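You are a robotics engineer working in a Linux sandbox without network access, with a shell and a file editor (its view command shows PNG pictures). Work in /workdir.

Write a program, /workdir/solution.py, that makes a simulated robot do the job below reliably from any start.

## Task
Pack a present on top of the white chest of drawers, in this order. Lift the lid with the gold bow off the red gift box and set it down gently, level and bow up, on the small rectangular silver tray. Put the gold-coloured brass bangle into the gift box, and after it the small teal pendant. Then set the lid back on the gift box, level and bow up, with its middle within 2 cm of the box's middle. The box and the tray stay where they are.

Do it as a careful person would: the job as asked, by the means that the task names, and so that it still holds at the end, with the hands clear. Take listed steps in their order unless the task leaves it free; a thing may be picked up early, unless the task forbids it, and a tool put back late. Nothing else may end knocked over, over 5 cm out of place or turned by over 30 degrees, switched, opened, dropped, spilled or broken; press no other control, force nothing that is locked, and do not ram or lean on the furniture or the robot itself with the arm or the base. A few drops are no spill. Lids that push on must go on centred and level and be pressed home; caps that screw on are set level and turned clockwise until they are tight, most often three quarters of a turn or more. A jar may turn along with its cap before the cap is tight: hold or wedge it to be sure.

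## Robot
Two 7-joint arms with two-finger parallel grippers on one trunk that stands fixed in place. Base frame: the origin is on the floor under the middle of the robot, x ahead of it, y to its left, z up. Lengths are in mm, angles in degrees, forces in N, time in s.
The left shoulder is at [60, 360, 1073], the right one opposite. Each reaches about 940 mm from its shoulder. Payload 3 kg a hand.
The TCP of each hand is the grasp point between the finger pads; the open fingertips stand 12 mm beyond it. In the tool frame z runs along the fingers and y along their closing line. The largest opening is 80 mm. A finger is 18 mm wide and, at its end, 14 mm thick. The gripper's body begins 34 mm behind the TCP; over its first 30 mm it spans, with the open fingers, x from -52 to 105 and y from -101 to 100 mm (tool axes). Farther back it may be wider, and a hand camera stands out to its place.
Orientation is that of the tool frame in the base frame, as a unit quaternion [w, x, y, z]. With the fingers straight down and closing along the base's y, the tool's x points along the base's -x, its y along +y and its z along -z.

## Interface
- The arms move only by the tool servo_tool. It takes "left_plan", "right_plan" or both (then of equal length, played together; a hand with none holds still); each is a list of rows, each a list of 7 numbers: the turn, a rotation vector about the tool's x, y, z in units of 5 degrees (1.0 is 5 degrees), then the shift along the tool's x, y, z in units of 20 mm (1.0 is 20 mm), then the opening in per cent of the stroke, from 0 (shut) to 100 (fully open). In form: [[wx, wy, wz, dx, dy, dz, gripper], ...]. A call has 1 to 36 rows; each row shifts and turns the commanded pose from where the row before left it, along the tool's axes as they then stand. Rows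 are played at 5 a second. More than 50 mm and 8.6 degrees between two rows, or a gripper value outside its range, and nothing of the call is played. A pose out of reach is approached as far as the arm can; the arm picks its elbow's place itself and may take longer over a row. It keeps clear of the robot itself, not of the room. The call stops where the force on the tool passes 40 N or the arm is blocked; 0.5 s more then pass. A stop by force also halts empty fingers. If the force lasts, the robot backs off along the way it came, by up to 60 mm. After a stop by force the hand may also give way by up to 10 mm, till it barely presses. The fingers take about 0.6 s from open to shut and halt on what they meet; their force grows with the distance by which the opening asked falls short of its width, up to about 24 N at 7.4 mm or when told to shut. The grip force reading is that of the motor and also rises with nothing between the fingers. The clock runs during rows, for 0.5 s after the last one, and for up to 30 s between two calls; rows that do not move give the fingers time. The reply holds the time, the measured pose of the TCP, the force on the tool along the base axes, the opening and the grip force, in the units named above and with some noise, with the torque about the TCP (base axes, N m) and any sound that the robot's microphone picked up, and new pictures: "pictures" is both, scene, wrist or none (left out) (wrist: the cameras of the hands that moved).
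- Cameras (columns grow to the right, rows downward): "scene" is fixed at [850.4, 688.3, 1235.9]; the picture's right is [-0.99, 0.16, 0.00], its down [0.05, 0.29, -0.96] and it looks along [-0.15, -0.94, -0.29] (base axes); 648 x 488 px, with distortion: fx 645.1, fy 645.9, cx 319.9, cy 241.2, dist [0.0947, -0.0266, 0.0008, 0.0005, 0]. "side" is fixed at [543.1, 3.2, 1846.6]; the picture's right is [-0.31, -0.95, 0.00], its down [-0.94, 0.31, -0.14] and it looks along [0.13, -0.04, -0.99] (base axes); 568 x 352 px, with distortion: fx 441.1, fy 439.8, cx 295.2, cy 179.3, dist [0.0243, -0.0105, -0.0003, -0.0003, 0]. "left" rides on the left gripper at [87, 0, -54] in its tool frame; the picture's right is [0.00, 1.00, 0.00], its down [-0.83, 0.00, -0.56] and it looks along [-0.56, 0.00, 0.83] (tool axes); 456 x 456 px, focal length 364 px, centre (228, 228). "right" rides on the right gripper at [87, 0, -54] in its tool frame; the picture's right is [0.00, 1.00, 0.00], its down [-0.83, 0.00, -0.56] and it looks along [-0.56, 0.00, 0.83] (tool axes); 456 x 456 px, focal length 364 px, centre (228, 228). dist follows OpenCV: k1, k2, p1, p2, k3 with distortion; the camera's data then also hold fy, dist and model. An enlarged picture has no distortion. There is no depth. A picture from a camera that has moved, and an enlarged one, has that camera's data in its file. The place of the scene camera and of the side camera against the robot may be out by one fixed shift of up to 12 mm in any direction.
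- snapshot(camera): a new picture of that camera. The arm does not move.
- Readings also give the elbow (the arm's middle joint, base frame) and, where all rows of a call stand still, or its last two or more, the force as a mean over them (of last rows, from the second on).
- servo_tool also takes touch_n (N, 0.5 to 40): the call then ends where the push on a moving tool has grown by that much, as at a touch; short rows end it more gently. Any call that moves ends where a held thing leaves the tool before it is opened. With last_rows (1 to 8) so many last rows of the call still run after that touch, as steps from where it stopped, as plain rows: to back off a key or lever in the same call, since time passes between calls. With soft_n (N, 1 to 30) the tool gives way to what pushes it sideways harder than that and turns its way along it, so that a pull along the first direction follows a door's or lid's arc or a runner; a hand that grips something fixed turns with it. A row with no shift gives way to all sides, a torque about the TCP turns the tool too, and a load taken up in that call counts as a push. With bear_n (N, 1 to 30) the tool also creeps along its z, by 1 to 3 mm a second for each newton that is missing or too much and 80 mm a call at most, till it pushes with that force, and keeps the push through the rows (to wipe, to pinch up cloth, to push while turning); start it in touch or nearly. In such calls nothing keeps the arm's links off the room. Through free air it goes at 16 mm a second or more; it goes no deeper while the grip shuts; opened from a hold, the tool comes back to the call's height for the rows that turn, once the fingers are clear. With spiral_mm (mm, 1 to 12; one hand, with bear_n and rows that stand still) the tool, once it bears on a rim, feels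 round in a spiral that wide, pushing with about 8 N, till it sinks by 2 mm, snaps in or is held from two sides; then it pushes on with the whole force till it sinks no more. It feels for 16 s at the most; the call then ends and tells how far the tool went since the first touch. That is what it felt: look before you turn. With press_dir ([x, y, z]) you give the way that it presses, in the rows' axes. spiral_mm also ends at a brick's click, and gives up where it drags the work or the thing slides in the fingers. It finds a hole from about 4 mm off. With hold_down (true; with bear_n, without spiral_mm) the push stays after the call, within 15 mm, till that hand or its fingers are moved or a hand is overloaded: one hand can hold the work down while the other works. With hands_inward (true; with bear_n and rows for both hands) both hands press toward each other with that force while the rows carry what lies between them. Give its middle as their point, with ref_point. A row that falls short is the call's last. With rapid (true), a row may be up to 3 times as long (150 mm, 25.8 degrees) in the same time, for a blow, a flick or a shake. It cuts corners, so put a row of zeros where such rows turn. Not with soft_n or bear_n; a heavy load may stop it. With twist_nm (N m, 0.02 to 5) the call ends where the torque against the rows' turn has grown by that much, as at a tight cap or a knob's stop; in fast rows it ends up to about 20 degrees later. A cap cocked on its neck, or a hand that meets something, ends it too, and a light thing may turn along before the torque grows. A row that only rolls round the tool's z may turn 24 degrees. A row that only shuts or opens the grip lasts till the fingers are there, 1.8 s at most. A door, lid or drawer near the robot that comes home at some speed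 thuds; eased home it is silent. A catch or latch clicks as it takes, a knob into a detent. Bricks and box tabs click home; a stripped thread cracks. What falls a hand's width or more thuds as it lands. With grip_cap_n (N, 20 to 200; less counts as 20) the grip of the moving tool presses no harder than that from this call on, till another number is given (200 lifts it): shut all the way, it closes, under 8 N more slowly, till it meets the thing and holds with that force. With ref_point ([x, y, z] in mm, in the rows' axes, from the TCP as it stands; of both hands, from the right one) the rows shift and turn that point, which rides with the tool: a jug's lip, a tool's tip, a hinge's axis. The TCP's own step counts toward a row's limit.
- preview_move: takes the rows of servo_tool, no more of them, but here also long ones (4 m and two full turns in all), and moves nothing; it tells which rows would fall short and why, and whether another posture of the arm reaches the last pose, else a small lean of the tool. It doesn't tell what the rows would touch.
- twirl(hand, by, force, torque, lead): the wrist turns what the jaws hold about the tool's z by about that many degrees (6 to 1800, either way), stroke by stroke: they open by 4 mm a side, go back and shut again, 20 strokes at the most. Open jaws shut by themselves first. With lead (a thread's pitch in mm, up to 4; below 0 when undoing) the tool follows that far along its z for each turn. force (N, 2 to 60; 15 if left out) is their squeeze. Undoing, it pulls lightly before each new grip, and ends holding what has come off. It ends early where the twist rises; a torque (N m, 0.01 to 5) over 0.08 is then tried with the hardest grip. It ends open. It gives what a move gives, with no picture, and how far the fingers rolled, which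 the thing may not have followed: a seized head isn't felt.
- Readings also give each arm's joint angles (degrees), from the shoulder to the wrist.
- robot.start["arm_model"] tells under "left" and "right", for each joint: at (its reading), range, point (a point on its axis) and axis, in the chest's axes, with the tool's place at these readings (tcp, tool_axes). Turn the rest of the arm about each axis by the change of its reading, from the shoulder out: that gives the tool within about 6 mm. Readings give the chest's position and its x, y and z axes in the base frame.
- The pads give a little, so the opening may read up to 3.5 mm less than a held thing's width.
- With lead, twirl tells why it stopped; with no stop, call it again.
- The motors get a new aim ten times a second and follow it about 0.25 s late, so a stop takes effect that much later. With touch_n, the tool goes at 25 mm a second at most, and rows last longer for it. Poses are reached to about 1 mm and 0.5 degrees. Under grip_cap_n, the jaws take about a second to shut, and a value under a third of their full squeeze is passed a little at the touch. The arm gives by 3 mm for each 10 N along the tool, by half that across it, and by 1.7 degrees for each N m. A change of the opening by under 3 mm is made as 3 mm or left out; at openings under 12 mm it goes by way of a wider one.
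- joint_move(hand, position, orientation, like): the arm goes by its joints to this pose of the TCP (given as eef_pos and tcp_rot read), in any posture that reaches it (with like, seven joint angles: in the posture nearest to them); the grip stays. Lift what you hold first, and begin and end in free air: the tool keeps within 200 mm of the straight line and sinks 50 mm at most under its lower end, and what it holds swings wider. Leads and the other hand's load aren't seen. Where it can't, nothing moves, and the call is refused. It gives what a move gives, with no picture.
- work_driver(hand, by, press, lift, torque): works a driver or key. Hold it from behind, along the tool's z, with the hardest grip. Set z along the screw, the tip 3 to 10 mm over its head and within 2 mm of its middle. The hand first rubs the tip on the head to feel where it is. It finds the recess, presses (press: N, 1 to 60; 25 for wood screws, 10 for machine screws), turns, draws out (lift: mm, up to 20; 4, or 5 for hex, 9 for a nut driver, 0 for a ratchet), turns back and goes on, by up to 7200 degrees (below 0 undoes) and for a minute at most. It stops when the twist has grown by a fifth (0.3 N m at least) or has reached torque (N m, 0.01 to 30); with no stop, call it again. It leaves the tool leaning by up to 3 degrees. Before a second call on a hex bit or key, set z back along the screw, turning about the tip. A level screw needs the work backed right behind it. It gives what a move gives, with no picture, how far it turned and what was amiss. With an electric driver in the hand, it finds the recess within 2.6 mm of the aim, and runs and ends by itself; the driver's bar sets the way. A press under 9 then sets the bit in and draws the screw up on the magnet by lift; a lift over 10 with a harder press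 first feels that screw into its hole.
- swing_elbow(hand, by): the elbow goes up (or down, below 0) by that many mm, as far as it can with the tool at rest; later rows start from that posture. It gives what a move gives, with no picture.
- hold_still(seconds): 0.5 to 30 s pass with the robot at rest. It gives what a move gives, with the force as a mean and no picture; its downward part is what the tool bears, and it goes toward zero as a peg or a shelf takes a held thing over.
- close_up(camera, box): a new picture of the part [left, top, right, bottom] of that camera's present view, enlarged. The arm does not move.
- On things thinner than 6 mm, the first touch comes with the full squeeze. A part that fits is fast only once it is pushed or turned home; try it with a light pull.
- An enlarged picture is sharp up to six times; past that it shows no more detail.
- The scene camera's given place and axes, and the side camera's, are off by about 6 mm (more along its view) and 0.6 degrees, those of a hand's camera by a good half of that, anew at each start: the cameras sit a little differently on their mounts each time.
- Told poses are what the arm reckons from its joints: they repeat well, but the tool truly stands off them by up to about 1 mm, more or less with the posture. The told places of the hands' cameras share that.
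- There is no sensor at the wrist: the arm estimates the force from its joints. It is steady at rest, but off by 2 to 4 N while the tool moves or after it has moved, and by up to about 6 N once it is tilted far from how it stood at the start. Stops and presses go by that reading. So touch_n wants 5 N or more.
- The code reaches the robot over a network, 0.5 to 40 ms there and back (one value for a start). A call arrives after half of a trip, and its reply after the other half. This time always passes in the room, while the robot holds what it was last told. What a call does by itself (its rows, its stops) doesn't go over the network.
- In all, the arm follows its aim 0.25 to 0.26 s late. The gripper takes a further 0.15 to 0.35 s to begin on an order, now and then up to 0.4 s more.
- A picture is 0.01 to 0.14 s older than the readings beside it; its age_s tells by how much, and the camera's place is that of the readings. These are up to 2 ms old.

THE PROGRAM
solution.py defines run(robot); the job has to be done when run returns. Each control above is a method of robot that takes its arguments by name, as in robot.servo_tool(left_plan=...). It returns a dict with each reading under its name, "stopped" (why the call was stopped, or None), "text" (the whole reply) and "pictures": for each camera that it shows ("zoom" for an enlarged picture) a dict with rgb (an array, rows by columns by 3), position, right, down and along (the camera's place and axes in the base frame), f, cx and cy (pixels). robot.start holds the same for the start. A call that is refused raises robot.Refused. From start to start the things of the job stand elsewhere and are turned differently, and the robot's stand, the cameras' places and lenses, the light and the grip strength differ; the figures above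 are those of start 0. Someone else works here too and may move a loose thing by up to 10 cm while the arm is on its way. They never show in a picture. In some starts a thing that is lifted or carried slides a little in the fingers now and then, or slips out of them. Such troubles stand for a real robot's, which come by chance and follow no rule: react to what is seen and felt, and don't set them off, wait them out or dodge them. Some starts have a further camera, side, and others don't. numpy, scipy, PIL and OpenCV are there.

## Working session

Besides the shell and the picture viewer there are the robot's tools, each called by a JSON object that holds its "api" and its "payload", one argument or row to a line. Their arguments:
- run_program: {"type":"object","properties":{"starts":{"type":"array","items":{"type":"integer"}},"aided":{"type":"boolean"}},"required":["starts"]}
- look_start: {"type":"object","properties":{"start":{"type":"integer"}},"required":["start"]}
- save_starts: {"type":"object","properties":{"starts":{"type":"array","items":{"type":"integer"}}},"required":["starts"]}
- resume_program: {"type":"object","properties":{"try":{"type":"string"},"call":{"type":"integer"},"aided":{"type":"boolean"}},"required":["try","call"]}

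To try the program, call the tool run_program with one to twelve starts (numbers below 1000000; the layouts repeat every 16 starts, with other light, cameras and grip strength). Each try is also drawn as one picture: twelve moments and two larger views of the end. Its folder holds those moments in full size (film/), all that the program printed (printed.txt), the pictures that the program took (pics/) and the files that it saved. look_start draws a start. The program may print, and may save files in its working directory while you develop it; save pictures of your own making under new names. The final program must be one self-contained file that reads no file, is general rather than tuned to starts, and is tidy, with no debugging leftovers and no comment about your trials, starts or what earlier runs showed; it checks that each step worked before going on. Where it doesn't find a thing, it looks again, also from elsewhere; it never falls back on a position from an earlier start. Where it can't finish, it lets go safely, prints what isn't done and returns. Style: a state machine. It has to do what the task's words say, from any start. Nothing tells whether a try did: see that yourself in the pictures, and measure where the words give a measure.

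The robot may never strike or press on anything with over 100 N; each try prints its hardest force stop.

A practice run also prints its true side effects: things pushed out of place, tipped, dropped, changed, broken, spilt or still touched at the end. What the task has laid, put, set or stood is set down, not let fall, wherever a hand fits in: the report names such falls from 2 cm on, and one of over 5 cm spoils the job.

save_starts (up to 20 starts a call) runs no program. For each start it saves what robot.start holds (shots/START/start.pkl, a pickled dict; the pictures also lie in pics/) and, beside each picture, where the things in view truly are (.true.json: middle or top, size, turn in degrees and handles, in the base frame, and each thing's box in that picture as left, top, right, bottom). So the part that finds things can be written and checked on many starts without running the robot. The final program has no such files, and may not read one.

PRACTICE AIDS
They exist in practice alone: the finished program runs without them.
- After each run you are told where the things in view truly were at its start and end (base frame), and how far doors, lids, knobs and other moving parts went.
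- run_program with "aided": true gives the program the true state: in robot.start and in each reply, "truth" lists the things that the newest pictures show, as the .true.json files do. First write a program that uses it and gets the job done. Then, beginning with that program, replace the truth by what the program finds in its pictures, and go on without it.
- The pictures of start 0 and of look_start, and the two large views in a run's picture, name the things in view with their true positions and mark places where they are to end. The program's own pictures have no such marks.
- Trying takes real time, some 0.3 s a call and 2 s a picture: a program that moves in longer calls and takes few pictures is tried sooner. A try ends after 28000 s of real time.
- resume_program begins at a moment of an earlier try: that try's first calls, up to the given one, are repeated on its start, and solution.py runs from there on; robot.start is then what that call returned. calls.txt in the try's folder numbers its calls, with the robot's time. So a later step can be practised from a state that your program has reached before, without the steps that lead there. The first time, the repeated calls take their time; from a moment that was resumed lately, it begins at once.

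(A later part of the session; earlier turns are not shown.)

```bash
cd /workdir && cat build.sh && cat src/a_head.py src/b_see.py
```

```text
#!/bin/bash
cd /workdir
if [ "$1" = final ]; then cat src/*.py > solution.py; else cat src/*.py rec.py > solution.py; fi
python3 -m py_compile solution.py && wc -l solution.py
"""Pack a present: lid onto the tray, bangle and pendant into the gift box, lid back on.

Lengths are in mm and angles in degrees, in the base frame unless noted. The hands work with
their cameras on the far side, leaning forward: that reaches under the wall cabinet and lets
the cameras look straight down.
"""
from collections import namedtuple
from copy import copy
from itertools import product

import cv2
import numpy as np
from scipy import ndimage
from scipy.spatial import cKDTree
from scipy.spatial.transform import Rotation

HANDS = ("left", "right")
SIDE = {"left": 1.0, "right": -1.0}
UP = np.array([0.0, 0.0, 1.0])

# The furniture.
TOP = 860.0
TOP_DEPTH, TOP_WIDTH = 470.0, 930.0
CABINET_BEHIND_FRONT = 306.0
CABINET_UNDERSIDE = TOP + 245.0

# The things. Each has its origin in the middle of its underside.
LID_HALF, LID_HEIGHT, LID_ROUND, LID_BEVEL = 44.5, 29.0, 6.0, 2.5
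KNOT_TOP, LOOP_TURN, RIBBON_HALF = 52.0, 7.0, 9.25
LID_SEAT = 6.0
BOX_HALF, BOX_INSIDE, BOX_HEIGHT, BOX_FLOOR = 40.2, 38.7, 32.0, 4.0
TRAY_HALF, TRAY_HEIGHT = (65.0, 45.0), 9.0
RING_OUTSIDE, RING_INSIDE, RING_HEIGHT = 33.6, 31.8, 16.0
DISC_RADIUS, DISC_HEIGHT, FACE_RADIUS, EYE_REACH = 13.0, 5.5, 11.5, 21.0

# The gripper, in its own frame.
STROKE = 80.0
FINGER_HALF, FINGER_TIP, FINGER_THICK = 10.1, 12.0, 14.0
PAD_THICK, PAD_BACK = 9.0, -3.1
PAD_PROFILE = ((10.1, PAD_BACK), (-10.1, PAD_BACK), (10.1, 9.8), (7.9, FINGER_TIP))


# ---------------------------------------------------------------- poses

def turn(vector):
    """The rotation matrix of a rotation vector."""
    return cv2.Rodrigues(np.radians(np.asarray(vector, float)))[0]


def turn_of(matrix):
    """The rotation vector of a rotation matrix."""
    return Rotation.from_matrix(matrix).as_rotvec(degrees=True)


def wrap(angle, period=360.0):
    return (angle + period / 2) % period - period / 2


def toward(heading):
    return np.array([np.cos(np.radians(heading)), np.sin(np.radians(heading)), 0.0])


def heading_of(vector):
    return float(np.degrees(np.arctan2(vector[1], vector[0])))


def apart(a, b):
    """The level distance between two points."""
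    return float(np.hypot(a[0] - b[0], a[1] - b[1]))


class Pose:
    """A place p and axes R (as columns)."""

    def __init__(self, p, R=np.eye(3)):
        self.p, self.R = np.asarray(p, float), R

    def __matmul__(self, other):
        return Pose(self(other.p), self.R @ other.R)

    def __call__(self, points):
        return np.asarray(points) @ self.R.T + self.p

    def inverse(self):
        return Pose(-self.R.T @ self.p, self.R.T)

    def moved(self, shift):
        return Pose(self.p + shift, self.R)

    def at_height(self, z):
        return Pose([self.p[0], self.p[1], z], self.R)

    def steps_to(self, goal, shift, angle):
        """Evenly spaced poses on the straight way to goal, the last being goal."""
        way, twist = goal.p - self.p, turn_of(self.R.T @ goal.R)
        n = int(np.ceil(max(np.linalg.norm(way) / shift, np.linalg.norm(twist) / angle, 1)))
        return [Pose(self.p + way * k / n, self.R @ turn(twist * k / n)) for k in range(1, n + 1)]

    @property
    def yaw(self):
        return heading_of(self.R[:, 1]) - 90.0

    @property
    def tilt(self):
        return float(np.degrees(np.arccos(np.clip(self.R[2, 2], -1, 1))))

    def __repr__(self):
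        return "[%.1f, %.1f, %.1f] yaw %.1f tilt %.1f" % (*self.p, wrap(self.yaw), self.tilt)


def level(x, y, z, yaw=0.0):
    return Pose([x, y, z], turn(UP * yaw))


def leaning(heading, lean):
    """Tool axes with the fingers leaning toward heading and the camera on the far side."""
    return turn(UP * heading) @ turn([0, -lean, 0]) @ np.diag([1.0, -1.0, -1.0])


def corners(xs, ys, zs):
    return np.array(list(product(xs, ys, zs)), float)


def circle(radius, z, n=48):
    a = np.linspace(0, 2 * np.pi, n, endpoint=False)
    return np.stack([radius * np.cos(a), radius * np.sin(a), np.full(n, z)], 1)


# ---------------------------------------------------------------- pictures

CELL = 2.0
PLAN_X, PLAN_Y = np.arange(460.0, 1140.0, CELL), np.arange(-640.0, 640.0, CELL)
MOUNT = Pose([87.0, 0.0, -54.0], np.array([[0, 1, 0], [-0.8271, 0, -0.5621], [-0.5621, 0, 0.8271]]).T)


def ramp(values, low, high):
    return np.clip((values - low) / (high - low), 0, 1).astype(np.float32)


def sample(image, uv):
    """The image's values at the pixels uv, which have the shape (rows, columns, 2)."""
    return cv2.remap(image, uv.astype(np.float32), None, cv2.INTER_LINEAR, borderMode=cv2.BORDER_CONSTANT)


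def blank(image, uv, border):
    """Clears the convex hull of the pixels uv, and a border round it."""
    hull = cv2.convexHull(np.round(np.clip(uv, -5000, 5000)).astype(np.int32))
    cv2.fillConvexPoly(image, hull, 0)
    cv2.polylines(image, [hull], True, 0, 2 * border + 1)


class View:
    """A hand camera's picture. Each colour has a mask from 0 to 1 and a shade that is linear in light."""

    def __init__(self, picture, tool, opening, mount=MOUNT):
        self.tool, self.opening = tool, opening
        self.f, self.centre = picture["f"], np.array([picture["cx"], picture["cy"]]) - 0.5
        rgb = cv2.GaussianBlur(np.asarray(picture["rgb"], np.float32), (0, 0), 0.7)
        r, g, b = cv2.split(rgb / self._white(rgb))
        high, low = np.maximum(np.maximum(r, g), b), np.minimum(np.minimum(r, g), b)
        self.light = (r + g + b) / 3
        red = ramp((r - np.maximum(g, b)) / (r + 0.05), 0.25, 0.55)
        gold = ramp((np.minimum(r, g) - b) / (g + 0.05), 0.12, 0.42)
        teal = ramp((g - r - np.maximum(b - 1.25 * g, 0)) / (g + 0.05), 0.12, 0.4)
        dark = 1 - ramp(self.light, 0.3, 0.6)
        self.mask = {"red": red, "gold": gold, "teal": teal, "dark": dark,
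                     "rim": ramp((r - g) / (r + 0.05), 0.05, 0.45) * (1 - gold),
                     "wrap": ramp((r - b) / (r + 0.05), 0.2, 0.55), "ribbon": gold,
                     "thing": np.maximum(ramp((high - low) / (high + 0.05), 0.15, 0.35),
                                         1 - ramp(self.light, 0.3, 0.5))}
        self.shade = {"rim": r - g, "gold": r - b, "wrap": r - b, "ribbon": g - b, "teal": g - r, "dark": -self.light}
        self.aim(mount)

    @staticmethod
    def _white(rgb):
        """The colour of the white top: the usual colour of the light, nearly grey pixels."""
        pixels = rgb[::4, ::4].reshape(-1, 3)
        grey = pixels[pixels.min(1) >= 0.62 * pixels.max(1)]
        grey = grey if len(grey) > 200 else pixels
        light = grey.sum(1)
        return np.maximum(np.median(grey[light >= 0.6 * np.percentile(light, 90)], 0), 1)

    def aim(self, mount):
        """Sets the camera on this mount and marks the pixels that the fingers leave free."""
        self.camera = self.tool @ mount
        self.free = np.ones(self.light.shape, np.float32)
        inner = self.opening / 2
        tip = corners((-FINGER_HALF, FINGER_HALF), (inner, inner + FINGER_THICK), (PAD_BACK, FINGER_TIP))
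        root = np.vstack([corners((-10, 10), (inner + 8, inner + FINGER_THICK), (PAD_BACK,)),
                          corners((-12, 12), (inner + 10, inner + 27), (-22, -34))])
        for part, side in product((tip, root), (1, -1)):
            blank(self.free, self.project(self.tool(part * [1, side, 1])), 3)

    def without(self, points):
        """This view with the convex body round the points out of sight."""
        view = copy(self)
        view.free = self.free.copy()
        blank(view.free, self.project(points), 3)
        return view

    def project(self, points, camera=None):
        camera = camera or self.camera
        local = (points - camera.p) @ camera.R
        return self.centre + self.f * local[..., :2] / np.maximum(local[..., 2:], 1.0)

    def plan_to_picture(self, z):
        """The homography from (column, row) of the plan at height z to the picture."""
        lens = np.array([[self.f, 0, self.centre[0]], [0, self.f, self.centre[1]], [0, 0, 1]])
        origin = np.array([PLAN_X[0], PLAN_Y[0], z]) - self.camera.p
        return lens @ self.camera.R.T @ np.column_stack([[0, CELL, 0], [CELL, 0, 0], origin])

    def plan(self, image, z):
        """An image of this view as it lies on the level plane at height z: rows are x, columns y."""
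        scale = CELL * self.f / max(self.camera.p[2] - z, 1.0)
        if scale > 2.2 and image.dtype == np.float32:
            image = cv2.GaussianBlur(image, (0, 0), min(0.35 * scale, 4.0))
        return cv2.warpPerspective(image, self.plan_to_picture(z), (len(PLAN_Y), len(PLAN_X)),
                                   flags=cv2.INTER_LINEAR | cv2.WARP_INVERSE_MAP)

    def values(self, image, points):
        """An image's values at those of the points that are in sight."""
        uv = self.project(points)[None]
        return sample(image, uv)[sample(self.free, uv) > 0.9]


# ---------------------------------------------------------------- fitting outlines to edges

# How many pixels from where it is expected an edge is sought, round by round.
NEAR, USUAL, FAR = (5, 3, 2, 2), (12, 8, 5, 3, 2, 2), (30, 22, 16, 12, 8, 5, 3, 2, 2)


class Edge(namedtuple("Edge", "points normals colour")):
    """Points of a body at which a colour ends, with the picture's directions that lead out of it."""

    def where(self, keep):
        return Edge(self.points[keep], self.normals[keep], self.colour)


def outline(vertices, uv, colour, spacing=5.0, hole=False):
    """Points on the outline of a convex body whose vertices lie at uv, with normals away from colour."""
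    ring = cv2.convexHull(uv.astype(np.float32), returnPoints=False).ravel()
    ring = np.append(ring, ring[0])
    sides = np.diff(uv[ring], axis=0)
    run = np.concatenate([[0], np.cumsum(np.linalg.norm(sides, axis=1))])
    at = np.linspace(0, run[-1], int(np.clip(run[-1] / spacing, 24, 160)), endpoint=False) + 1e-3
    k = np.searchsorted(run, at) - 1
    length = (run[k + 1] - run[k])[:, None]
    points = vertices[ring[k]] + (vertices[ring[k + 1]] - vertices[ring[k]]) * (at - run[k])[:, None] / length
    normals = sides[k, ::-1] * [1, -1] / length
    return Edge(points, -normals if hole else normals, colour)


def find_edges(view, colour, uv, normals, reach):
    """How far along each normal the colour ends, and whether it clearly does."""
    t = np.arange(-reach - 3, reach + 3.1, 0.5)
    line = uv[:, None] + t[:, None] * normals[:, None]
    mask, shade = sample(view.mask[colour], line), sample(view.shade[colour], line)
    drop = (mask[:, :-6] - mask[:, 6:]) * (sample(view.free, line)[:, 3:-3] > 0.9)
    best = 3 + np.argmax((drop * np.exp(-0.5 * (t[3:-3] / (reach + 1)) ** 2))[:, 3:-3], 1)
    rows = np.arange(len(uv))[:, None]
    near = best[:, None] + 3 + np.arange(-4, 5)
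    slope = np.maximum(shade[rows, near - 1] - shade[rows, near + 1], 1e-4) ** 2
    return (slope * t[near]).sum(1) / slope.sum(1), drop[rows[:, 0], best] > 0.22


def nudged(pose, step):
    return Pose(pose.p + step[:3], turn(step[3:]) @ pose.R)


def fit_pose(pose, views, edges_of, project, spread, reaches):
    """Moves pose until its edges lie on those in the views; spread tells how far it is likely to be off.

    Gives the pose, the share of the edge points in sight that agree with it, and the share in sight.
    """
    first, spread = pose, np.array(spread, float)
    agreed = in_sight = 0.0
    for reach in reaches:
        rows, gaps, seen, most = [], [], 0, 0.0
        for view in views:
            count = total = 0
            for edge in edges_of(view, pose):
                uv = project(view, pose, edge.points)
                free = sample(view.free, uv[None])[0] > 0.9 if len(uv) else np.zeros(0, bool)
                total, count = total + len(uv), count + free.sum()
                if not free.any():
                    continue
                points, normals, uv = edge.points[free], edge.normals[free], uv[free]
                gap, clear = find_edges(view, edge.colour, uv, normals, reach)
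                slopes = [((project(view, nudged(pose, 0.1 * unit), points) - uv) * normals).sum(1) / 0.1
                          for unit in np.eye(6)]
                rows.append(np.array(slopes).T[clear])
                gaps.append(gap[clear])
            seen, most = seen + count, max(most, count / max(total, 1))
        if sum(map(len, gaps)) < 12:
            return pose, 0.0, most
        J, gap = np.vstack(rows), np.concatenate(gaps)
        drift = np.concatenate([pose.p - first.p, turn_of(pose.R @ first.R.T)])
        step, scale = np.zeros(6), max(0.6, reach / 4)
        for _ in range(6):
            weight = 0.25 / scale ** 2 / (1 + ((gap - J @ step) / scale) ** 2)
            step = np.linalg.solve(J.T @ (J * weight[:, None]) + np.diag(spread ** -2),
                                   J.T @ (weight * gap) - drift / spread ** 2)
        pose = nudged(pose, step)
        agreed, in_sight = float(np.sum(np.abs(gap - J @ step) < 1.5) / seen), most
    return pose, agreed, in_sight


def pad_edges(view, mount):
    """The outlines of both dark finger pads but for their grooved inner faces."""
    edges = []
    for side in (1, -1):
        inner = view.opening / 2
        pad = np.array([(x, side * y, z) for x, z in PAD_PROFILE for y in (inner, inner + PAD_THICK)])
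        edge = outline(pad, view.project(pad, mount), "dark", 3.0)
        edges.append(edge.where(np.abs(edge.points[:, 1]) > inner + 2))
    return edges


def calibrate(views):
    """Finds where a hand's camera truly sits from the finger pads in its pictures."""
    def contrast(mount, edges):
        total = 0.0
        for view, edge in edges:
            uv = view.project(edge.points, mount)
            sides = sample(view.mask["dark"], np.stack([uv - 3 * edge.normals, uv + 3 * edge.normals]))
            total += np.sum(sides[0] - sides[1])
        return total

    for view in views:
        view.free[:] = 1
    edges = [(view, edge) for view in views for edge in pad_edges(view, MOUNT)]
    shifts = np.arange(-9, 9.1, 1.5)
    rough = max((MOUNT.moved(MOUNT.R @ shift) for shift in product(shifts, shifts, shifts[::2])),
                key=lambda mount: contrast(mount, edges))
    mount, agreed, _ = fit_pose(rough, views, pad_edges, lambda view, m, points: view.project(points, m),
                                (4, 4, 4, 0.1, 0.1, 0.1), (6, 4, 3, 2))
    mount = mount if agreed > 0.3 else MOUNT
    for view in views:
        view.aim(mount)
    return mount


# ---------------------------------------------------------------- the things' looks

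def rounded_square(half, radius, z):
    arc = circle(radius, z, 16)
    centres = [(1, 1), (-1, 1), (-1, -1), (1, -1)]
    return np.vstack([arc[np.arange(4 * k, 4 * k + 5) % 16] + np.array([*centre, 0]) * (half - radius)
                      for k, centre in enumerate(centres)])


LID_SHAPE = np.vstack([rounded_square(LID_HALF, LID_ROUND, 0.0)] + [
    rounded_square(LID_HALF - inset, LID_ROUND - inset, LID_HEIGHT - drop)
    for inset, drop in (LID_BEVEL * (1 - toward(angle)[:2]) for angle in (0, 22, 45, 67, 90))])
RIBBON = corners((-RIBBON_HALF, RIBBON_HALF), (-40, 40), (LID_HEIGHT + 0.4,))
LOOPS = np.array([(along * x, y, z) for along in (1, -1) for y in (-9.5, 9.5) for x, z in
                  ((30, KNOT_TOP + 1), (46, 46), (46, LID_HEIGHT))]) @ turn(UP * LOOP_TURN).T
LID_FACE = corners(np.linspace(-36, 36, 9), np.linspace(-36, 36, 9), (LID_HEIGHT,))
LOOP_RIMS = np.array([(along * x, y, z) for along in (1, -1) for y in (-7, 7) for x, z in
                      ((24, 50.5), (29, 51), (34, 50), (39, 47.5), (43, 44))]) @ turn(UP * LOOP_TURN).T
BOX_SHAPE = np.vstack([rounded_square(BOX_HALF, 2.5, z) for z in (0.0, BOX_HEIGHT - 0.5)])
BOX_MOUTH = rounded_square(BOX_INSIDE, 0.5, BOX_HEIGHT)
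RING_SHAPE = np.vstack([circle(RING_OUTSIDE - 1.2 * u * u, RING_HEIGHT * (1 + u) / 2)
                        for u in (-1, -0.5, 0, 0.5, 1)])
EYE = circle(3.2, DISC_HEIGHT / 2, 12) + [EYE_REACH - 4.2, 0, 0]
DISC_SHAPE = np.vstack([circle(DISC_RADIUS, z, 32) for z in (0.0, DISC_HEIGHT)])
DISC_FACE = circle(FACE_RADIUS, DISC_HEIGHT - 1, 32)


def lid_edges(view, pose):
    return [outline(LID_SHAPE, view.project(pose(LID_SHAPE)), "wrap")]


def within(uv, others):
    """Which of the pixels uv lie in the convex hull of the others."""
    hull = cv2.convexHull(others.astype(np.float32))
    return np.array([cv2.pointPolygonTest(hull, (float(u), float(v)), False) > 0 for u, v in uv], bool)


def held_lid_edges(view, pose):
    """The red parts of the lid's outline and the ribbon's edges, where the bow's loops don't hide them."""
    body = outline(LID_SHAPE, view.project(pose(LID_SHAPE)), "rim")
    ribbon = outline(RIBBON, view.project(pose(RIBBON)), "ribbon")
    edges = body.where(np.abs(body.points[:, 0]) > RIBBON_HALF + 2), ribbon.where(np.abs(ribbon.points[:, 1]) < 39.5)
    return [edge.where(~within(view.project(pose(edge.points)), view.project(pose(LOOPS)))) for edge in edges]


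def box_edges(view, pose):
    return [outline(BOX_SHAPE, view.project(pose(BOX_SHAPE)), "rim"),
            outline(BOX_MOUTH, view.project(pose(BOX_MOUTH)), "rim", hole=True)]


def bangle_edges(view, pose):
    """The outer outline, and the hole: what the two inner rims leave open of each other."""
    edges = [outline(RING_SHAPE, view.project(pose(RING_SHAPE)), "gold", 4.0)]
    rims = [circle(RING_INSIDE, z) for z in (0.0, RING_HEIGHT)]
    for rim, other in (rims, rims[::-1]):
        edge = outline(rim, view.project(pose(rim)), "gold", 4.0, hole=True)
        edges.append(edge.where(within(view.project(pose(edge.points)), view.project(pose(other)))))
    return edges


def pendant_edges(view, pose):
    return [outline(DISC_FACE, view.project(pose(DISC_FACE)), "teal", 3.0)]


def pendant_back_edges(view, pose):
    return [outline(DISC_SHAPE, view.project(pose(DISC_SHAPE)), "gold", 3.0)]


def band(inner, outer):
    """A ring-shaped kernel for the plan."""
    r = np.arange(-int(outer / CELL), int(outer / CELL) + 1) * CELL
    radius = np.hypot(*np.meshgrid(r, r))
    return ((radius >= inner) & (radius <= outer)).astype(np.float32)


# cues: (colour, kernel, weight), which add up to a rough score on the plan at each of the heights over
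# the top; tests: (colour, points, least share, most share); spread: how far a rough pose may be off.
Looks = namedtuple("Looks", "edges cues least face heights yaws tests spread")
LOOSE, LEVEL, LYING = (10, 10, 10, 8, 8, 15), (10, 10, 6, 0.02, 0.02, 15), (10, 10, 0.4, 0.02, 0.02, 15)
LOOKS = {
    "lid": Looks(lid_edges, [("red", band(20, 44), 1.0), ("gold", band(0, 12), 0.4)], 0.6, LID_HEIGHT,
                 (LID_SEAT, 28.0), (0, 22, 45, 67), [("wrap", LID_FACE, 0.5, 1)], LOOSE),
    "box": Looks(box_edges, [("rim", band(38, 54), 4.0), ("red", band(0, 32), -4.0)], 0.2, BOX_HEIGHT - 4,
                 (0.0,), (0, 15, 30, 45, 60, 75), [("red", circle(25, BOX_HEIGHT), 0, 0.3)], LYING),
    "bangle": Looks(bangle_edges, [("gold", band(29, 36), 1.5), ("gold", band(0, 22), -1.0),
                                   ("gold", band(42, 48), -1.0)], 0.25, RING_HEIGHT / 2,
                    (0.0, 14.0, 30.0), (0,), [], LOOSE),
    "pendant": Looks(pendant_edges, [("teal", band(0, 10), 1.0), ("teal", band(16, 22), -2.0)], 0.4, DISC_HEIGHT,
                     (0.0, 30.0), (0,), [("teal", circle(7, DISC_HEIGHT), 0.4, 1)], LEVEL),
    "pendant's back": Looks(pendant_back_edges, [("gold", band(0, 11), 1.0), ("gold", band(17, 23), -2.0)], 0.5,
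                            DISC_HEIGHT, (0.0,), (0,), [("gold", circle(7, DISC_HEIGHT), 0.5, 1),
                                                        ("gold", circle(19, DISC_HEIGHT), 0, 0.25)], LYING),
}


def fit_thing(edges, pose, views, spread, reaches=USUAL):
    return fit_pose(pose, views, edges, lambda view, at, points: view.project(at(points)), spread, reaches)


def colour_share(views, colour, points):
    """How much of a colour there is at the points in sight, and how many they are."""
    values = np.concatenate([view.values(view.mask[colour], points) for view in views])
    return float(values.sum()) / max(len(values), 1), len(values)


def mean_under(image, free, kernel):
    """The mean of image under the kernel where enough of that is in sight."""
    kernel = (kernel / kernel.sum()).astype(np.float32)
    seen = cv2.filter2D(free, -1, kernel, borderType=cv2.BORDER_CONSTANT)
    return cv2.filter2D(image * free, -1, kernel, borderType=cv2.BORDER_CONSTANT) / np.maximum(seen, 0.6)


def guesses(name, views, allowed):
    """Rough places of a thing, best first."""
    looks, found = LOOKS[name], []
    for view, height in product(views, looks.heights):
        z = TOP + height + looks.face
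        free = view.plan(view.free, z)
        score = allowed * sum(weight * mean_under(view.plan(view.mask[colour], z), free, kernel)
                              for colour, kernel, weight in looks.cues)
        for _ in range(2):
            i, j = np.unravel_index(np.argmax(score), score.shape)
            if score[i, j] > looks.least:
                found.append((score[i, j], np.array([PLAN_X[i], PLAN_Y[j], TOP + height])))
            cv2.circle(score, (int(j), int(i)), 20, 0, -1)
    places = []
    for _, place in sorted(found, key=lambda item: -item[0]):
        if all(np.linalg.norm(place - other) > 12 for other in places):
            places.append(place)
    return places[:5]


def looks_right(name, pose, views):
    return (-12 < pose.p[2] - TOP < 60 and pose.tilt < 60
            and all(least <= colour_share(views, colour, pose(points))[0] <= most
                    for colour, points, least, most in LOOKS[name].tests))


def turned_to_fit(name, pose, views):
    """Turns the lid's x axis along its loops, and the pendant's toward its eye."""
    if name == "lid":
        across = pose @ level(0, 0, 0, 90)
        (gold, count), (gold_across, count_across) = (colour_share(views, "gold", option(LOOP_RIMS))
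                                                      for option in (pose, across))
        return across if gold_across > gold and count_across > 0.75 * count else pose
    if name == "pendant":
        return max((pose @ level(0, 0, 0, angle) for angle in range(0, 360, 5)),
                   key=lambda option: sum(view.values(view.shade["gold"], option(EYE)).sum() for view in views))
    return pose


def starts_for(name, views, allowed, hint):
    if hint:
        yield hint
    for place in guesses(name, views, allowed):
        yield from (level(*place, yaw) for yaw in LOOKS[name].yaws)


def find_thing(name, views, allowed, rest_at, hint=None):
    """The pose of a thing in the views, or None. It is taken to lie level at the height that rest_at gives
    for its place, unless the views speak against that."""
    looks, best, best_share = LOOKS[name], None, 0.45
    for start in starts_for(name, views, allowed, hint):
        pose, share, in_sight = fit_thing(looks.edges, start, views, looks.spread)
        rest = rest_at(pose.p)
        flat, flat_share, _ = fit_thing(looks.edges, level(*pose.p[:2], rest, pose.yaw), views, LYING, NEAR)
        benefit = 0.25 if abs(rest - pose.p[2]) < 6 and pose.tilt < 6 else 0.05
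        if flat_share > share - benefit and abs(flat.p[2] - rest) < 4:
            pose, share = flat.at_height(rest), max(share, flat_share)
        if share > best_share and in_sight > 0.3 and looks_right(name, pose, views):
            best, best_share = pose, share
            if share > 0.7:
                break
    return best


TRAY_RIM_LEVEL = TOP + TRAY_HEIGHT - 2


def tray_cues(view):
    """Plans at the height of the tray's rim: where the view sees, and where it shows sharp lines or colour."""
    flat = np.log(view.plan(view.light, TRAY_RIM_LEVEL) + 0.1)
    free = cv2.erode(view.plan(view.free, TRAY_RIM_LEVEL), np.ones((3, 3)))
    busy = ramp(np.hypot(cv2.Sobel(flat, -1, 1, 0), cv2.Sobel(flat, -1, 0, 1)), 0.15, 0.9)
    colour = np.maximum(view.plan(view.mask["wrap"], TRAY_RIM_LEVEL), ramp(-flat, 0.95, 1.3))
    return np.array([free, free * busy, free * colour])


def tray_is_gone(pose, view):
    """Whether the view shows that the tray's rim is no longer where this pose has it."""
    free, busy, _ = tray_cues(view)
    points = corners(np.arange(-62, 63, 4), np.arange(-42, 43, 4), (0,))
    rim = pose(points[np.any(np.abs(points[:, :2]) == np.subtract(TRAY_HALF, 3), 1)])
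    uv = ((rim[:, 1::-1] - [PLAN_Y[0], PLAN_X[0]]) / CELL)[None]
    in_sight = sample(cv2.erode(free, np.ones((5, 5))), uv) > 0.9
    return in_sight.mean() > 0.15 and sample(cv2.dilate(busy, np.ones((5, 5))), uv)[in_sight].mean() < 0.55


def find_tray(views, allowed):
    """The tray: a rounded rectangle of its size with a busy rim and no colour inside."""
    margin = 44
    window = tuple(slice(max(k.min() - margin, 0), k.max() + margin) for k in np.nonzero(allowed))
    seen, busy, colour = (cue[window] for cue in sum(map(tray_cues, views)))
    busy, colour, free = busy / np.maximum(seen, 1), colour / np.maximum(seen, 1), np.minimum(seen, 1)
    r = np.arange(-margin, margin + 1) * CELL
    x, y = np.meshgrid(r, r, indexing="ij")
    best, best_score = None, 0.25
    for yaw in range(0, 180, 4):
        c, s, _ = toward(yaw)
        u, v = np.abs(c * x + s * y) - TRAY_HALF[0], np.abs(c * y - s * x) - TRAY_HALF[1]
        ends, sides, edge = (np.abs(u + 3) < 4) & (v < -6), (np.abs(v + 3) < 4) & (u < -6), np.maximum(u, v)
        score = allowed[window] * (np.minimum(mean_under(busy, free, ends), mean_under(busy, free, sides))
                                   - mean_under(busy, free, np.abs(edge - 9) < 3)
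                                   - mean_under(colour, free, edge < -14))
        i, j = np.unravel_index(np.argmax(score), score.shape)
        if score[i, j] > best_score:
            best, best_score = level(PLAN_X[window[0]][i], PLAN_Y[window[1]][j], TOP, yaw), score[i, j]
    return best
```

```bash
cd /workdir && cat src/c_arm.py src/d_hand.py src/e_room.py
```

```text
# ---------------------------------------------------------------- the arms' shape and reach

def beads(a, b, radius, spacing):
    """Spheres (x, y, z, radius) along a line."""
    a, b = np.array([*a, radius], float), np.array([*b, radius], float)
    return np.linspace(a, b, int(np.linalg.norm(a - b) / spacing) + 2)


def hand_spheres():
    """The gripper's body, the block and the camera beside it, and the flange."""
    parts = [beads((x, -92, z), (x, 92, z), 10, 9)
             for x, z in ((-10, -44), (10, -44), (-16, -62), (16, -62), (-20, -82), (20, -82))]
    parts += [beads((x, -25, z), (x, 25, z), 3, 6) for x in (-49, -35) for z in (-47, -64, -81)]
    parts += [beads((0, -70, -100), (0, 70, -100), 33, 20), beads((0, 0, -120), (0, 0, -160), 46, 20),
              beads((0, -62, -128), (0, 62, -128), 38, 20), beads((30, 0, -94), (85, 0, -72), 8, 9),
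              beads((92, -5, -66), (92, 5, -66), 20, 10)]
    return np.vstack(parts)


def finger_spheres(opening):
    profile = [(2, 10), (12, 10), (12, -5), (24, -23), (24, -34)]
    one = np.vstack([beads((x, a[0], a[1]), (x, b[0], b[1]), 2, 4)
                     for a, b in zip(profile, profile[1:]) for x in (-7.5, 7.5)])
    one[:, 1] += opening / 2
    return np.vstack([one, one * [1, -1, 1, 1]])


HAND_SPHERES = hand_spheres()
STRETCHED = 36.0


class Arm:
    """One arm's kinematics, from the model that the robot gives of itself."""

    def __init__(self, hand, start):
        model = start["arm_model"][hand]
        chest = Pose(start["chest position"], np.array(start["chest axes"], float).T)
        self.hand = hand
        self.zero = np.array(model["at"], float)
        self.low, self.high = np.array(model["range"], float).T
        self.points = chest(np.array(model["point"], float))
        self.axes = np.array(model["axis"], float) @ chest.R.T
        self.axes /= np.linalg.norm(self.axes, axis=1, keepdims=True)
        self.tool = chest @ Pose(model["tcp"], Rotation.from_matrix(
            np.array(model["tool_axes"], float).T).as_matrix())
        self.shoulder = self.points[0]
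        self.forearm, self.wrist = self._link_spheres()

    def _link_spheres(self):
        """Forearm and wrist at the model's own joint angles. The forearm bows to the inner side."""
        centre, back = self.points[5], -self.tool.R[:, 2]
        along = self.axes[4] * np.sign(self.axes[4] @ (centre - self.points[3]))
        inner = np.cross(along, back)
        inner *= SIDE[self.hand] / np.linalg.norm(inner)
        forearm = np.vstack([
            beads(centre + 45 * inner, centre + 66 * inner, 53, 20),
            beads(centre + 90 * inner - 30 * along, centre + 85 * inner - 130 * along, 40, 25),
            beads(centre + 55 * inner - 170 * along, centre + 25 * inner - 205 * along, 45, 25),
            beads(centre - 230 * along, centre - 330 * along, 58, 35)])
        top = self.points[6] + back * ((centre - self.points[6]) @ back)
        wrist = np.vstack([beads(centre - 15 * inner, centre + 20 * inner, 50, 20),
                           beads(centre - 12 * inner, top - 12 * inner, 48, 25),
                           beads(top - 40 * back, top + 50 * back, 48, 25)])
        return forearm, wrist

    def links(self, q):
        """How each link has moved from where the model has it."""
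        moves, move = [], Pose(np.zeros(3))
        for point, axis, angle in zip(self.points, self.axes, q - self.zero):
            R = turn(axis * angle)
            move = move @ Pose(point - R @ point, R)
            moves.append(move)
        return moves

    def solve(self, q, goal, rounds=25):
        """The joint angles nearest to q that put the tool at goal, or None. A joint at its end stays there."""
        q = np.array(q, float)
        if np.linalg.norm(goal.p - self.shoulder) > 980:
            return None
        for _ in range(rounds):
            moves = self.links(q)
            tool = moves[-1] @ self.tool
            twist = cv2.Rodrigues(goal.R @ tool.R.T)[0].ravel()
            error = np.concatenate([goal.p - tool.p, 300 * twist])
            if np.linalg.norm(error) < 0.5:
                return q if q[3] > STRETCHED else None
            axes = np.array([m.R @ a for m, a in zip(moves, self.axes)])
            points = np.array([m(p) for m, p in zip(moves, self.points)])
            J = np.vstack([np.cross(axes, tool.p - points).T, 300 * axes.T])
            for _ in range(2):
                step = np.degrees(J.T @ np.linalg.solve(J @ J.T + 20 * np.eye(6), error))
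                J *= np.where(step > 0, q < self.high, q > self.low)
            q = np.clip(q + step * 25 / max(np.abs(step).max(), 25), self.low, self.high)
        return None

    def slack(self, q):
        """How far the nearest joint is from its end, the stretched elbow counting as one."""
        return min(np.min(q - self.low) - 8, np.min(self.high - q) - 8, q[3] - STRETCHED)

    def spheres(self, q):
        moves = self.links(q)
        return np.vstack([placed(moves[4], self.forearm), placed(moves[5], self.wrist)])


def placed(pose, spheres):
    return np.column_stack([pose(spheres[:, :3]), spheres[:, 3]])


# ---------------------------------------------------------------- moving a hand

FAST, CAREFUL, SLOW = (40.0, 8.0), (20.0, 5.0), (7.0, 2.0)
FEEL = 9.0


class Setback(Exception):
    """A move was cut short, or there is no clear way for it."""


class Hand:
    """One arm with its gripper and its camera."""

    def __init__(self, robot, name):
        self.robot, self.name = robot, name
        self.arm = Arm(name, robot.start)
        self.mount = MOUNT
        self.asked = STROKE
        self.easy_posture = None
        self.read(robot.start)
        self.first_view = View(robot.start["pictures"][name], self.pose, self.opening)

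    def read(self, reply):
        w, x, y, z = reply[self.name + "_tcp_rot"]
        self.pose = Pose(reply[self.name + "_eef_pos"], Rotation.from_quat([x, y, z, w]).as_matrix())
        self.joints = np.array(reply[self.name + "_joint angles"], float)
        self.opening = float(reply[self.name + "_opening"])

    def play(self, poses, **options):
        """Goes through the poses, one row each, and gives the last reply."""
        rows = []
        for a, b in zip([self.pose] + poses, poses):
            step = a.inverse() @ b
            rows.append([float(v) for v in (*turn_of(step.R) / 5, *step.p / 20, 100 * self.asked / STROKE)])
        for first in range(0, len(rows), 36):
            reply = self.robot.servo_tool(**{self.name + "_plan": rows[first:first + 36]}, **options)
            self.read(reply)
            if reply["stopped"]:
                break
        return reply

    def move(self, goal, pace=FAST):
        reply = self.play(self.pose.steps_to(goal, *pace))
        if reply["stopped"]:
            raise Setback(reply["stopped"])

    def lower(self, goal, beyond=FEEL, via=()):
        """Feels its way to goal and up to `beyond` lower, slowly at the end. Tells whether it touched."""
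        stops, poses = [self.pose, *via], []
        for a, b in zip(stops, via):
            poses += a.steps_to(b, 2.2, 2.0) + [b]
        near = goal.moved(UP * min(3.0, stops[-1].p[2] - goal.p[2]))
        poses += stops[-1].steps_to(near, 2.2, 2.0) + near.steps_to(goal.moved(-UP * beyond), 0.7, 2.0)
        return bool(self.play(poses, touch_n=6.0)["stopped"])

    def unwind(self):
        """Brings a wound-up shoulder back to its easy posture. The tool needs free air all round."""
        if np.abs(self.joints - self.easy_posture)[[0, 2]].max() > 45:
            x, y, z, w = Rotation.from_matrix(self.pose.R).as_quat().tolist()
            self.read(self.robot.joint_move(hand=self.name, position=self.pose.p.tolist(), orientation=[w, x, y, z],
                                            like=self.easy_posture.tolist()))

    def rise(self, by):
        self.move(self.pose.moved(UP * by), SLOW)

    def set_fingers(self, opening):
        self.asked = float(np.clip(opening, 0, STROKE))
        self.play([self.pose] * 2)

    def look(self):
        picture = self.play([self.pose], pictures="wrist")["pictures"][self.name]
        return View(picture, self.pose, self.opening, self.mount)


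# ---------------------------------------------------------------- the room

def find_top(views):
    """The x of the top's front edge and the y of its middle, from where its white ends."""
    total = sum(view.plan((view.light - view.mask["thing"]).clip(0, 1) * view.free, TOP) for view in views)
    seen = sum(view.plan(view.free, TOP) for view in views)
    white = np.ma.masked_where(seen < 0.5, total / np.maximum(seen, 0.5))
    ahead = (white[4:] - white[:-4])[:120, np.abs(PLAN_Y) < 320].filled(0).mean(1)
    row = 2 + int(np.argmax(ahead))
    across = (white[:, 4:] - white[:, :-4])[row + 4:row + 60].filled(0).mean(0)
    width = int(TOP_WIDTH / CELL)
    across = ndimage.uniform_filter1d(across, 5)
    column = 2 + int(np.argmax(across[:-width] - across[width:]))
    return float(PLAN_X[row]), float(PLAN_Y[column] + TOP_WIDTH / 2)


def silhouettes(view, front, known):
    """The convex outlines of what stands in a view behind the front edge, but for the known bodies."""
    mask = ((view.mask["thing"] * view.free) > 0.5).astype(np.uint8)
    blank(mask, view.project(corners((front - 150, front), (-700, 700), (TOP,))), 4)
    for points in known:
        blank(mask, view.project(points), 5)
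    filled = np.zeros_like(mask)
    for contour in cv2.findContours(mask, cv2.RETR_EXTERNAL, cv2.CHAIN_APPROX_SIMPLE)[0]:
        cv2.fillConvexPoly(filled, cv2.convexHull(contour), 1)
    return filled


def clutter_heights(views, allowed, known):
    """For each cell of the plan, how high something stands there, leaving out the known bodies.

    A column rises while no view sees the white top through it. A wide thing would so seem tall: it is
    cut off well over the height at which it makes up most of its outline in the views.
    """
    filled = [silhouettes(view, PLAN_X[allowed.any(1)][0], known) for view in views]
    free = [(view.free > 0.9).astype(np.uint8) for view in views]
    left = [mask & seen for mask, seen in zip(filled, free)]
    column, heights, rise = allowed > 0, np.zeros(allowed.shape), 4.0
    levels, gains = np.arange(0.0, 200.0, rise), []
    for z in TOP + levels:
        seen = np.array([view.plan(mask, z) for view, mask in zip(views, free)])
        full = np.array([view.plan(mask, z) for view, mask in zip(views, filled)])
        column &= np.all(full >= seen, 0) & (np.any(seen, 0) | (z > TOP))
        solid = cv2.morphologyEx(column.astype(np.uint8), cv2.MORPH_OPEN, band(0, 8).astype(np.uint8))
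        if z == TOP:
            labels, count = ndimage.label(solid)
        heights += rise * solid
        gain = sum(view.plan(mask, z) & solid for view, mask in zip(views, left))
        gains.append(ndimage.sum(gain, labels, np.arange(count + 1)))
        for view, mask in zip(views, left):
            mask &= 1 - cv2.warpPerspective(solid, view.plan_to_picture(z), mask.shape[::-1])
    explained = np.cumsum(gains[1:], 0)
    enough = levels[1 + np.argmax(explained >= 0.6 * explained[-1], 0)]
    wide = np.bincount(labels.ravel()) * CELL ** 2 > 4000
    return np.minimum(heights, np.where(wide, 2 * enough + 4, np.inf)[labels])


def block(half_x, half_y, low, high):
    """Points that fill a cuboid."""
    return corners(*(np.linspace(a, b, int((b - a) / 5) + 2)
                     for a, b in ((-half_x, half_x), (-half_y, half_y), (low, high))))


BODIES = {
    "lid": np.vstack([block(LID_HALF, LID_HALF, 0, LID_HEIGHT),
                      block(LID_HALF, 9, LID_HEIGHT, KNOT_TOP) @ turn(UP * LOOP_TURN).T]),
    "box": block(BOX_HALF, BOX_HALF, 0, BOX_HEIGHT),
    "tray": block(*TRAY_HALF, 0, TRAY_HEIGHT),
    "bangle": np.vstack([circle(RING_OUTSIDE, z) for z in (0, RING_HEIGHT / 2, RING_HEIGHT)]),
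    "pendant": np.vstack([circle(DISC_RADIUS, 0, 16), circle(DISC_RADIUS, DISC_HEIGHT, 16), EYE]),
}
SYMMETRY = {"lid": 90.0, "box": 90.0, "tray": 180.0, "bangle": 0.1, "pendant": 360.0}


class Scene:
    """What is known of the top: where it is, the poses of the things, and the clutter on it."""

    def __init__(self, views):
        self.front, self.middle = find_top(views)
        self.on_top = np.outer((PLAN_X > self.front) & (PLAN_X < self.front + TOP_DEPTH),
                               np.abs(PLAN_Y - self.middle) < TOP_WIDTH / 2).astype(np.float32)
        self.poses, self.face_down = {}, False
        self.clutter = np.zeros((0, 3))

    def map_clutter(self, views):
        heights = clutter_heights(views, self.on_top, [pose(BODIES[name]) for name, pose in self.poses.items()])
        rows, columns, levels = np.nonzero(heights[::2, ::2, None] >= np.arange(4.0, 204.0, 4.0))
        self.clutter = np.column_stack([PLAN_X[2 * rows], PLAN_Y[2 * columns], TOP + 4.0 * (levels + 1)])

    def with_pose(self, name, pose):
        other = copy(self)
        other.poses = {**self.poses, name: pose}
        return other

    def rest(self, name, place):
        """The height at which a thing lies level at a place."""
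        def over(other, half):
            pose = self.poses.get(other)
            return other != name and pose is not None and np.all(np.abs(pose.inverse()(place)[:2]) < half)

        if name == "lid":
            return TOP + (LID_SEAT if over("box", 15) else TRAY_HEIGHT if over("tray", 30) else 0)
        if name == "box":
            return TOP
        if over("lid", LID_HALF):
            return self.poses["lid"].p[2] + LID_HEIGHT
        return TOP + (BOX_FLOOR if over("box", BOX_INSIDE) or over("tray", TRAY_HALF) else 0)

    def locate(self, name, views, radius=np.inf):
        """Looks for a thing in the views, within radius of where it was, and notes its pose. Gives that or None."""
        old = self.poses.get(name)
        allowed = self.on_top
        if old is not None:
            allowed = allowed * (np.hypot(PLAN_X[:, None] - old.p[0], PLAN_Y - old.p[1]) < radius)
        if not allowed.any():
            return None
        if name == "tray":
            pose = find_tray(views, allowed)
        else:
            pose = find_thing(name, views, allowed, lambda place: self.rest(name, place), old)
        if name == "pendant":
            self.face_down = pose is None
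        if name == "pendant" and self.face_down:
            if "lid" in self.poses:
                views = [view.without(self.poses["lid"](BODIES["lid"])) for view in views]
            pose = find_thing("pendant's back", views, allowed, lambda place: self.rest(name, place))
        if pose is not None:
            period, last = SYMMETRY[name], old.yaw if old else 0.0
            pose = pose @ level(0, 0, 0, period * round(wrap(last - pose.yaw) / period))
            pose = self.poses[name] = turned_to_fit(name, pose, views)
        return pose

    def locate_box(self, views, radius):
        """Looks for the open box; what is packed in it moves along, and is looked for as well."""
        before = self.poses["box"]
        packed = [name for name in ("bangle", "pendant") if self.holds("box", name)]
        pose = self.locate("box", views, radius)
        for name in packed if pose else ():
            self.poses[name] = self.poses[name].moved(pose.p - before.p)
            self.locate(name, views, 25)
        return pose

    def holds(self, target, name):
        """Whether a thing, as last seen, is where it belongs on or in its target."""
        if name not in self.poses or target not in self.poses:
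            return False
        pose, off = self.poses[name], apart(self.poses[name].p, self.poses[target].p)
        height = pose.p[2] - TOP
        if target == "tray":
            return off < 18 and pose.tilt < 7 and abs(height - TRAY_HEIGHT) < 6
        if name == "lid":
            return off < 10 and pose.tilt < 4 and height < LID_SEAT + 6
        if name == "bangle":
            return off < 12 and pose.tilt < 15 and height < BOX_FLOOR + 9
        return off < BOX_INSIDE and height < BOX_HEIGHT - 8

    def tree(self, without):
        bodies = [pose(BODIES[name]) for name, pose in self.poses.items() if name not in without]
        return cKDTree(np.vstack([self.clutter, *bodies, np.zeros((1, 3))]), balanced_tree=False)
```

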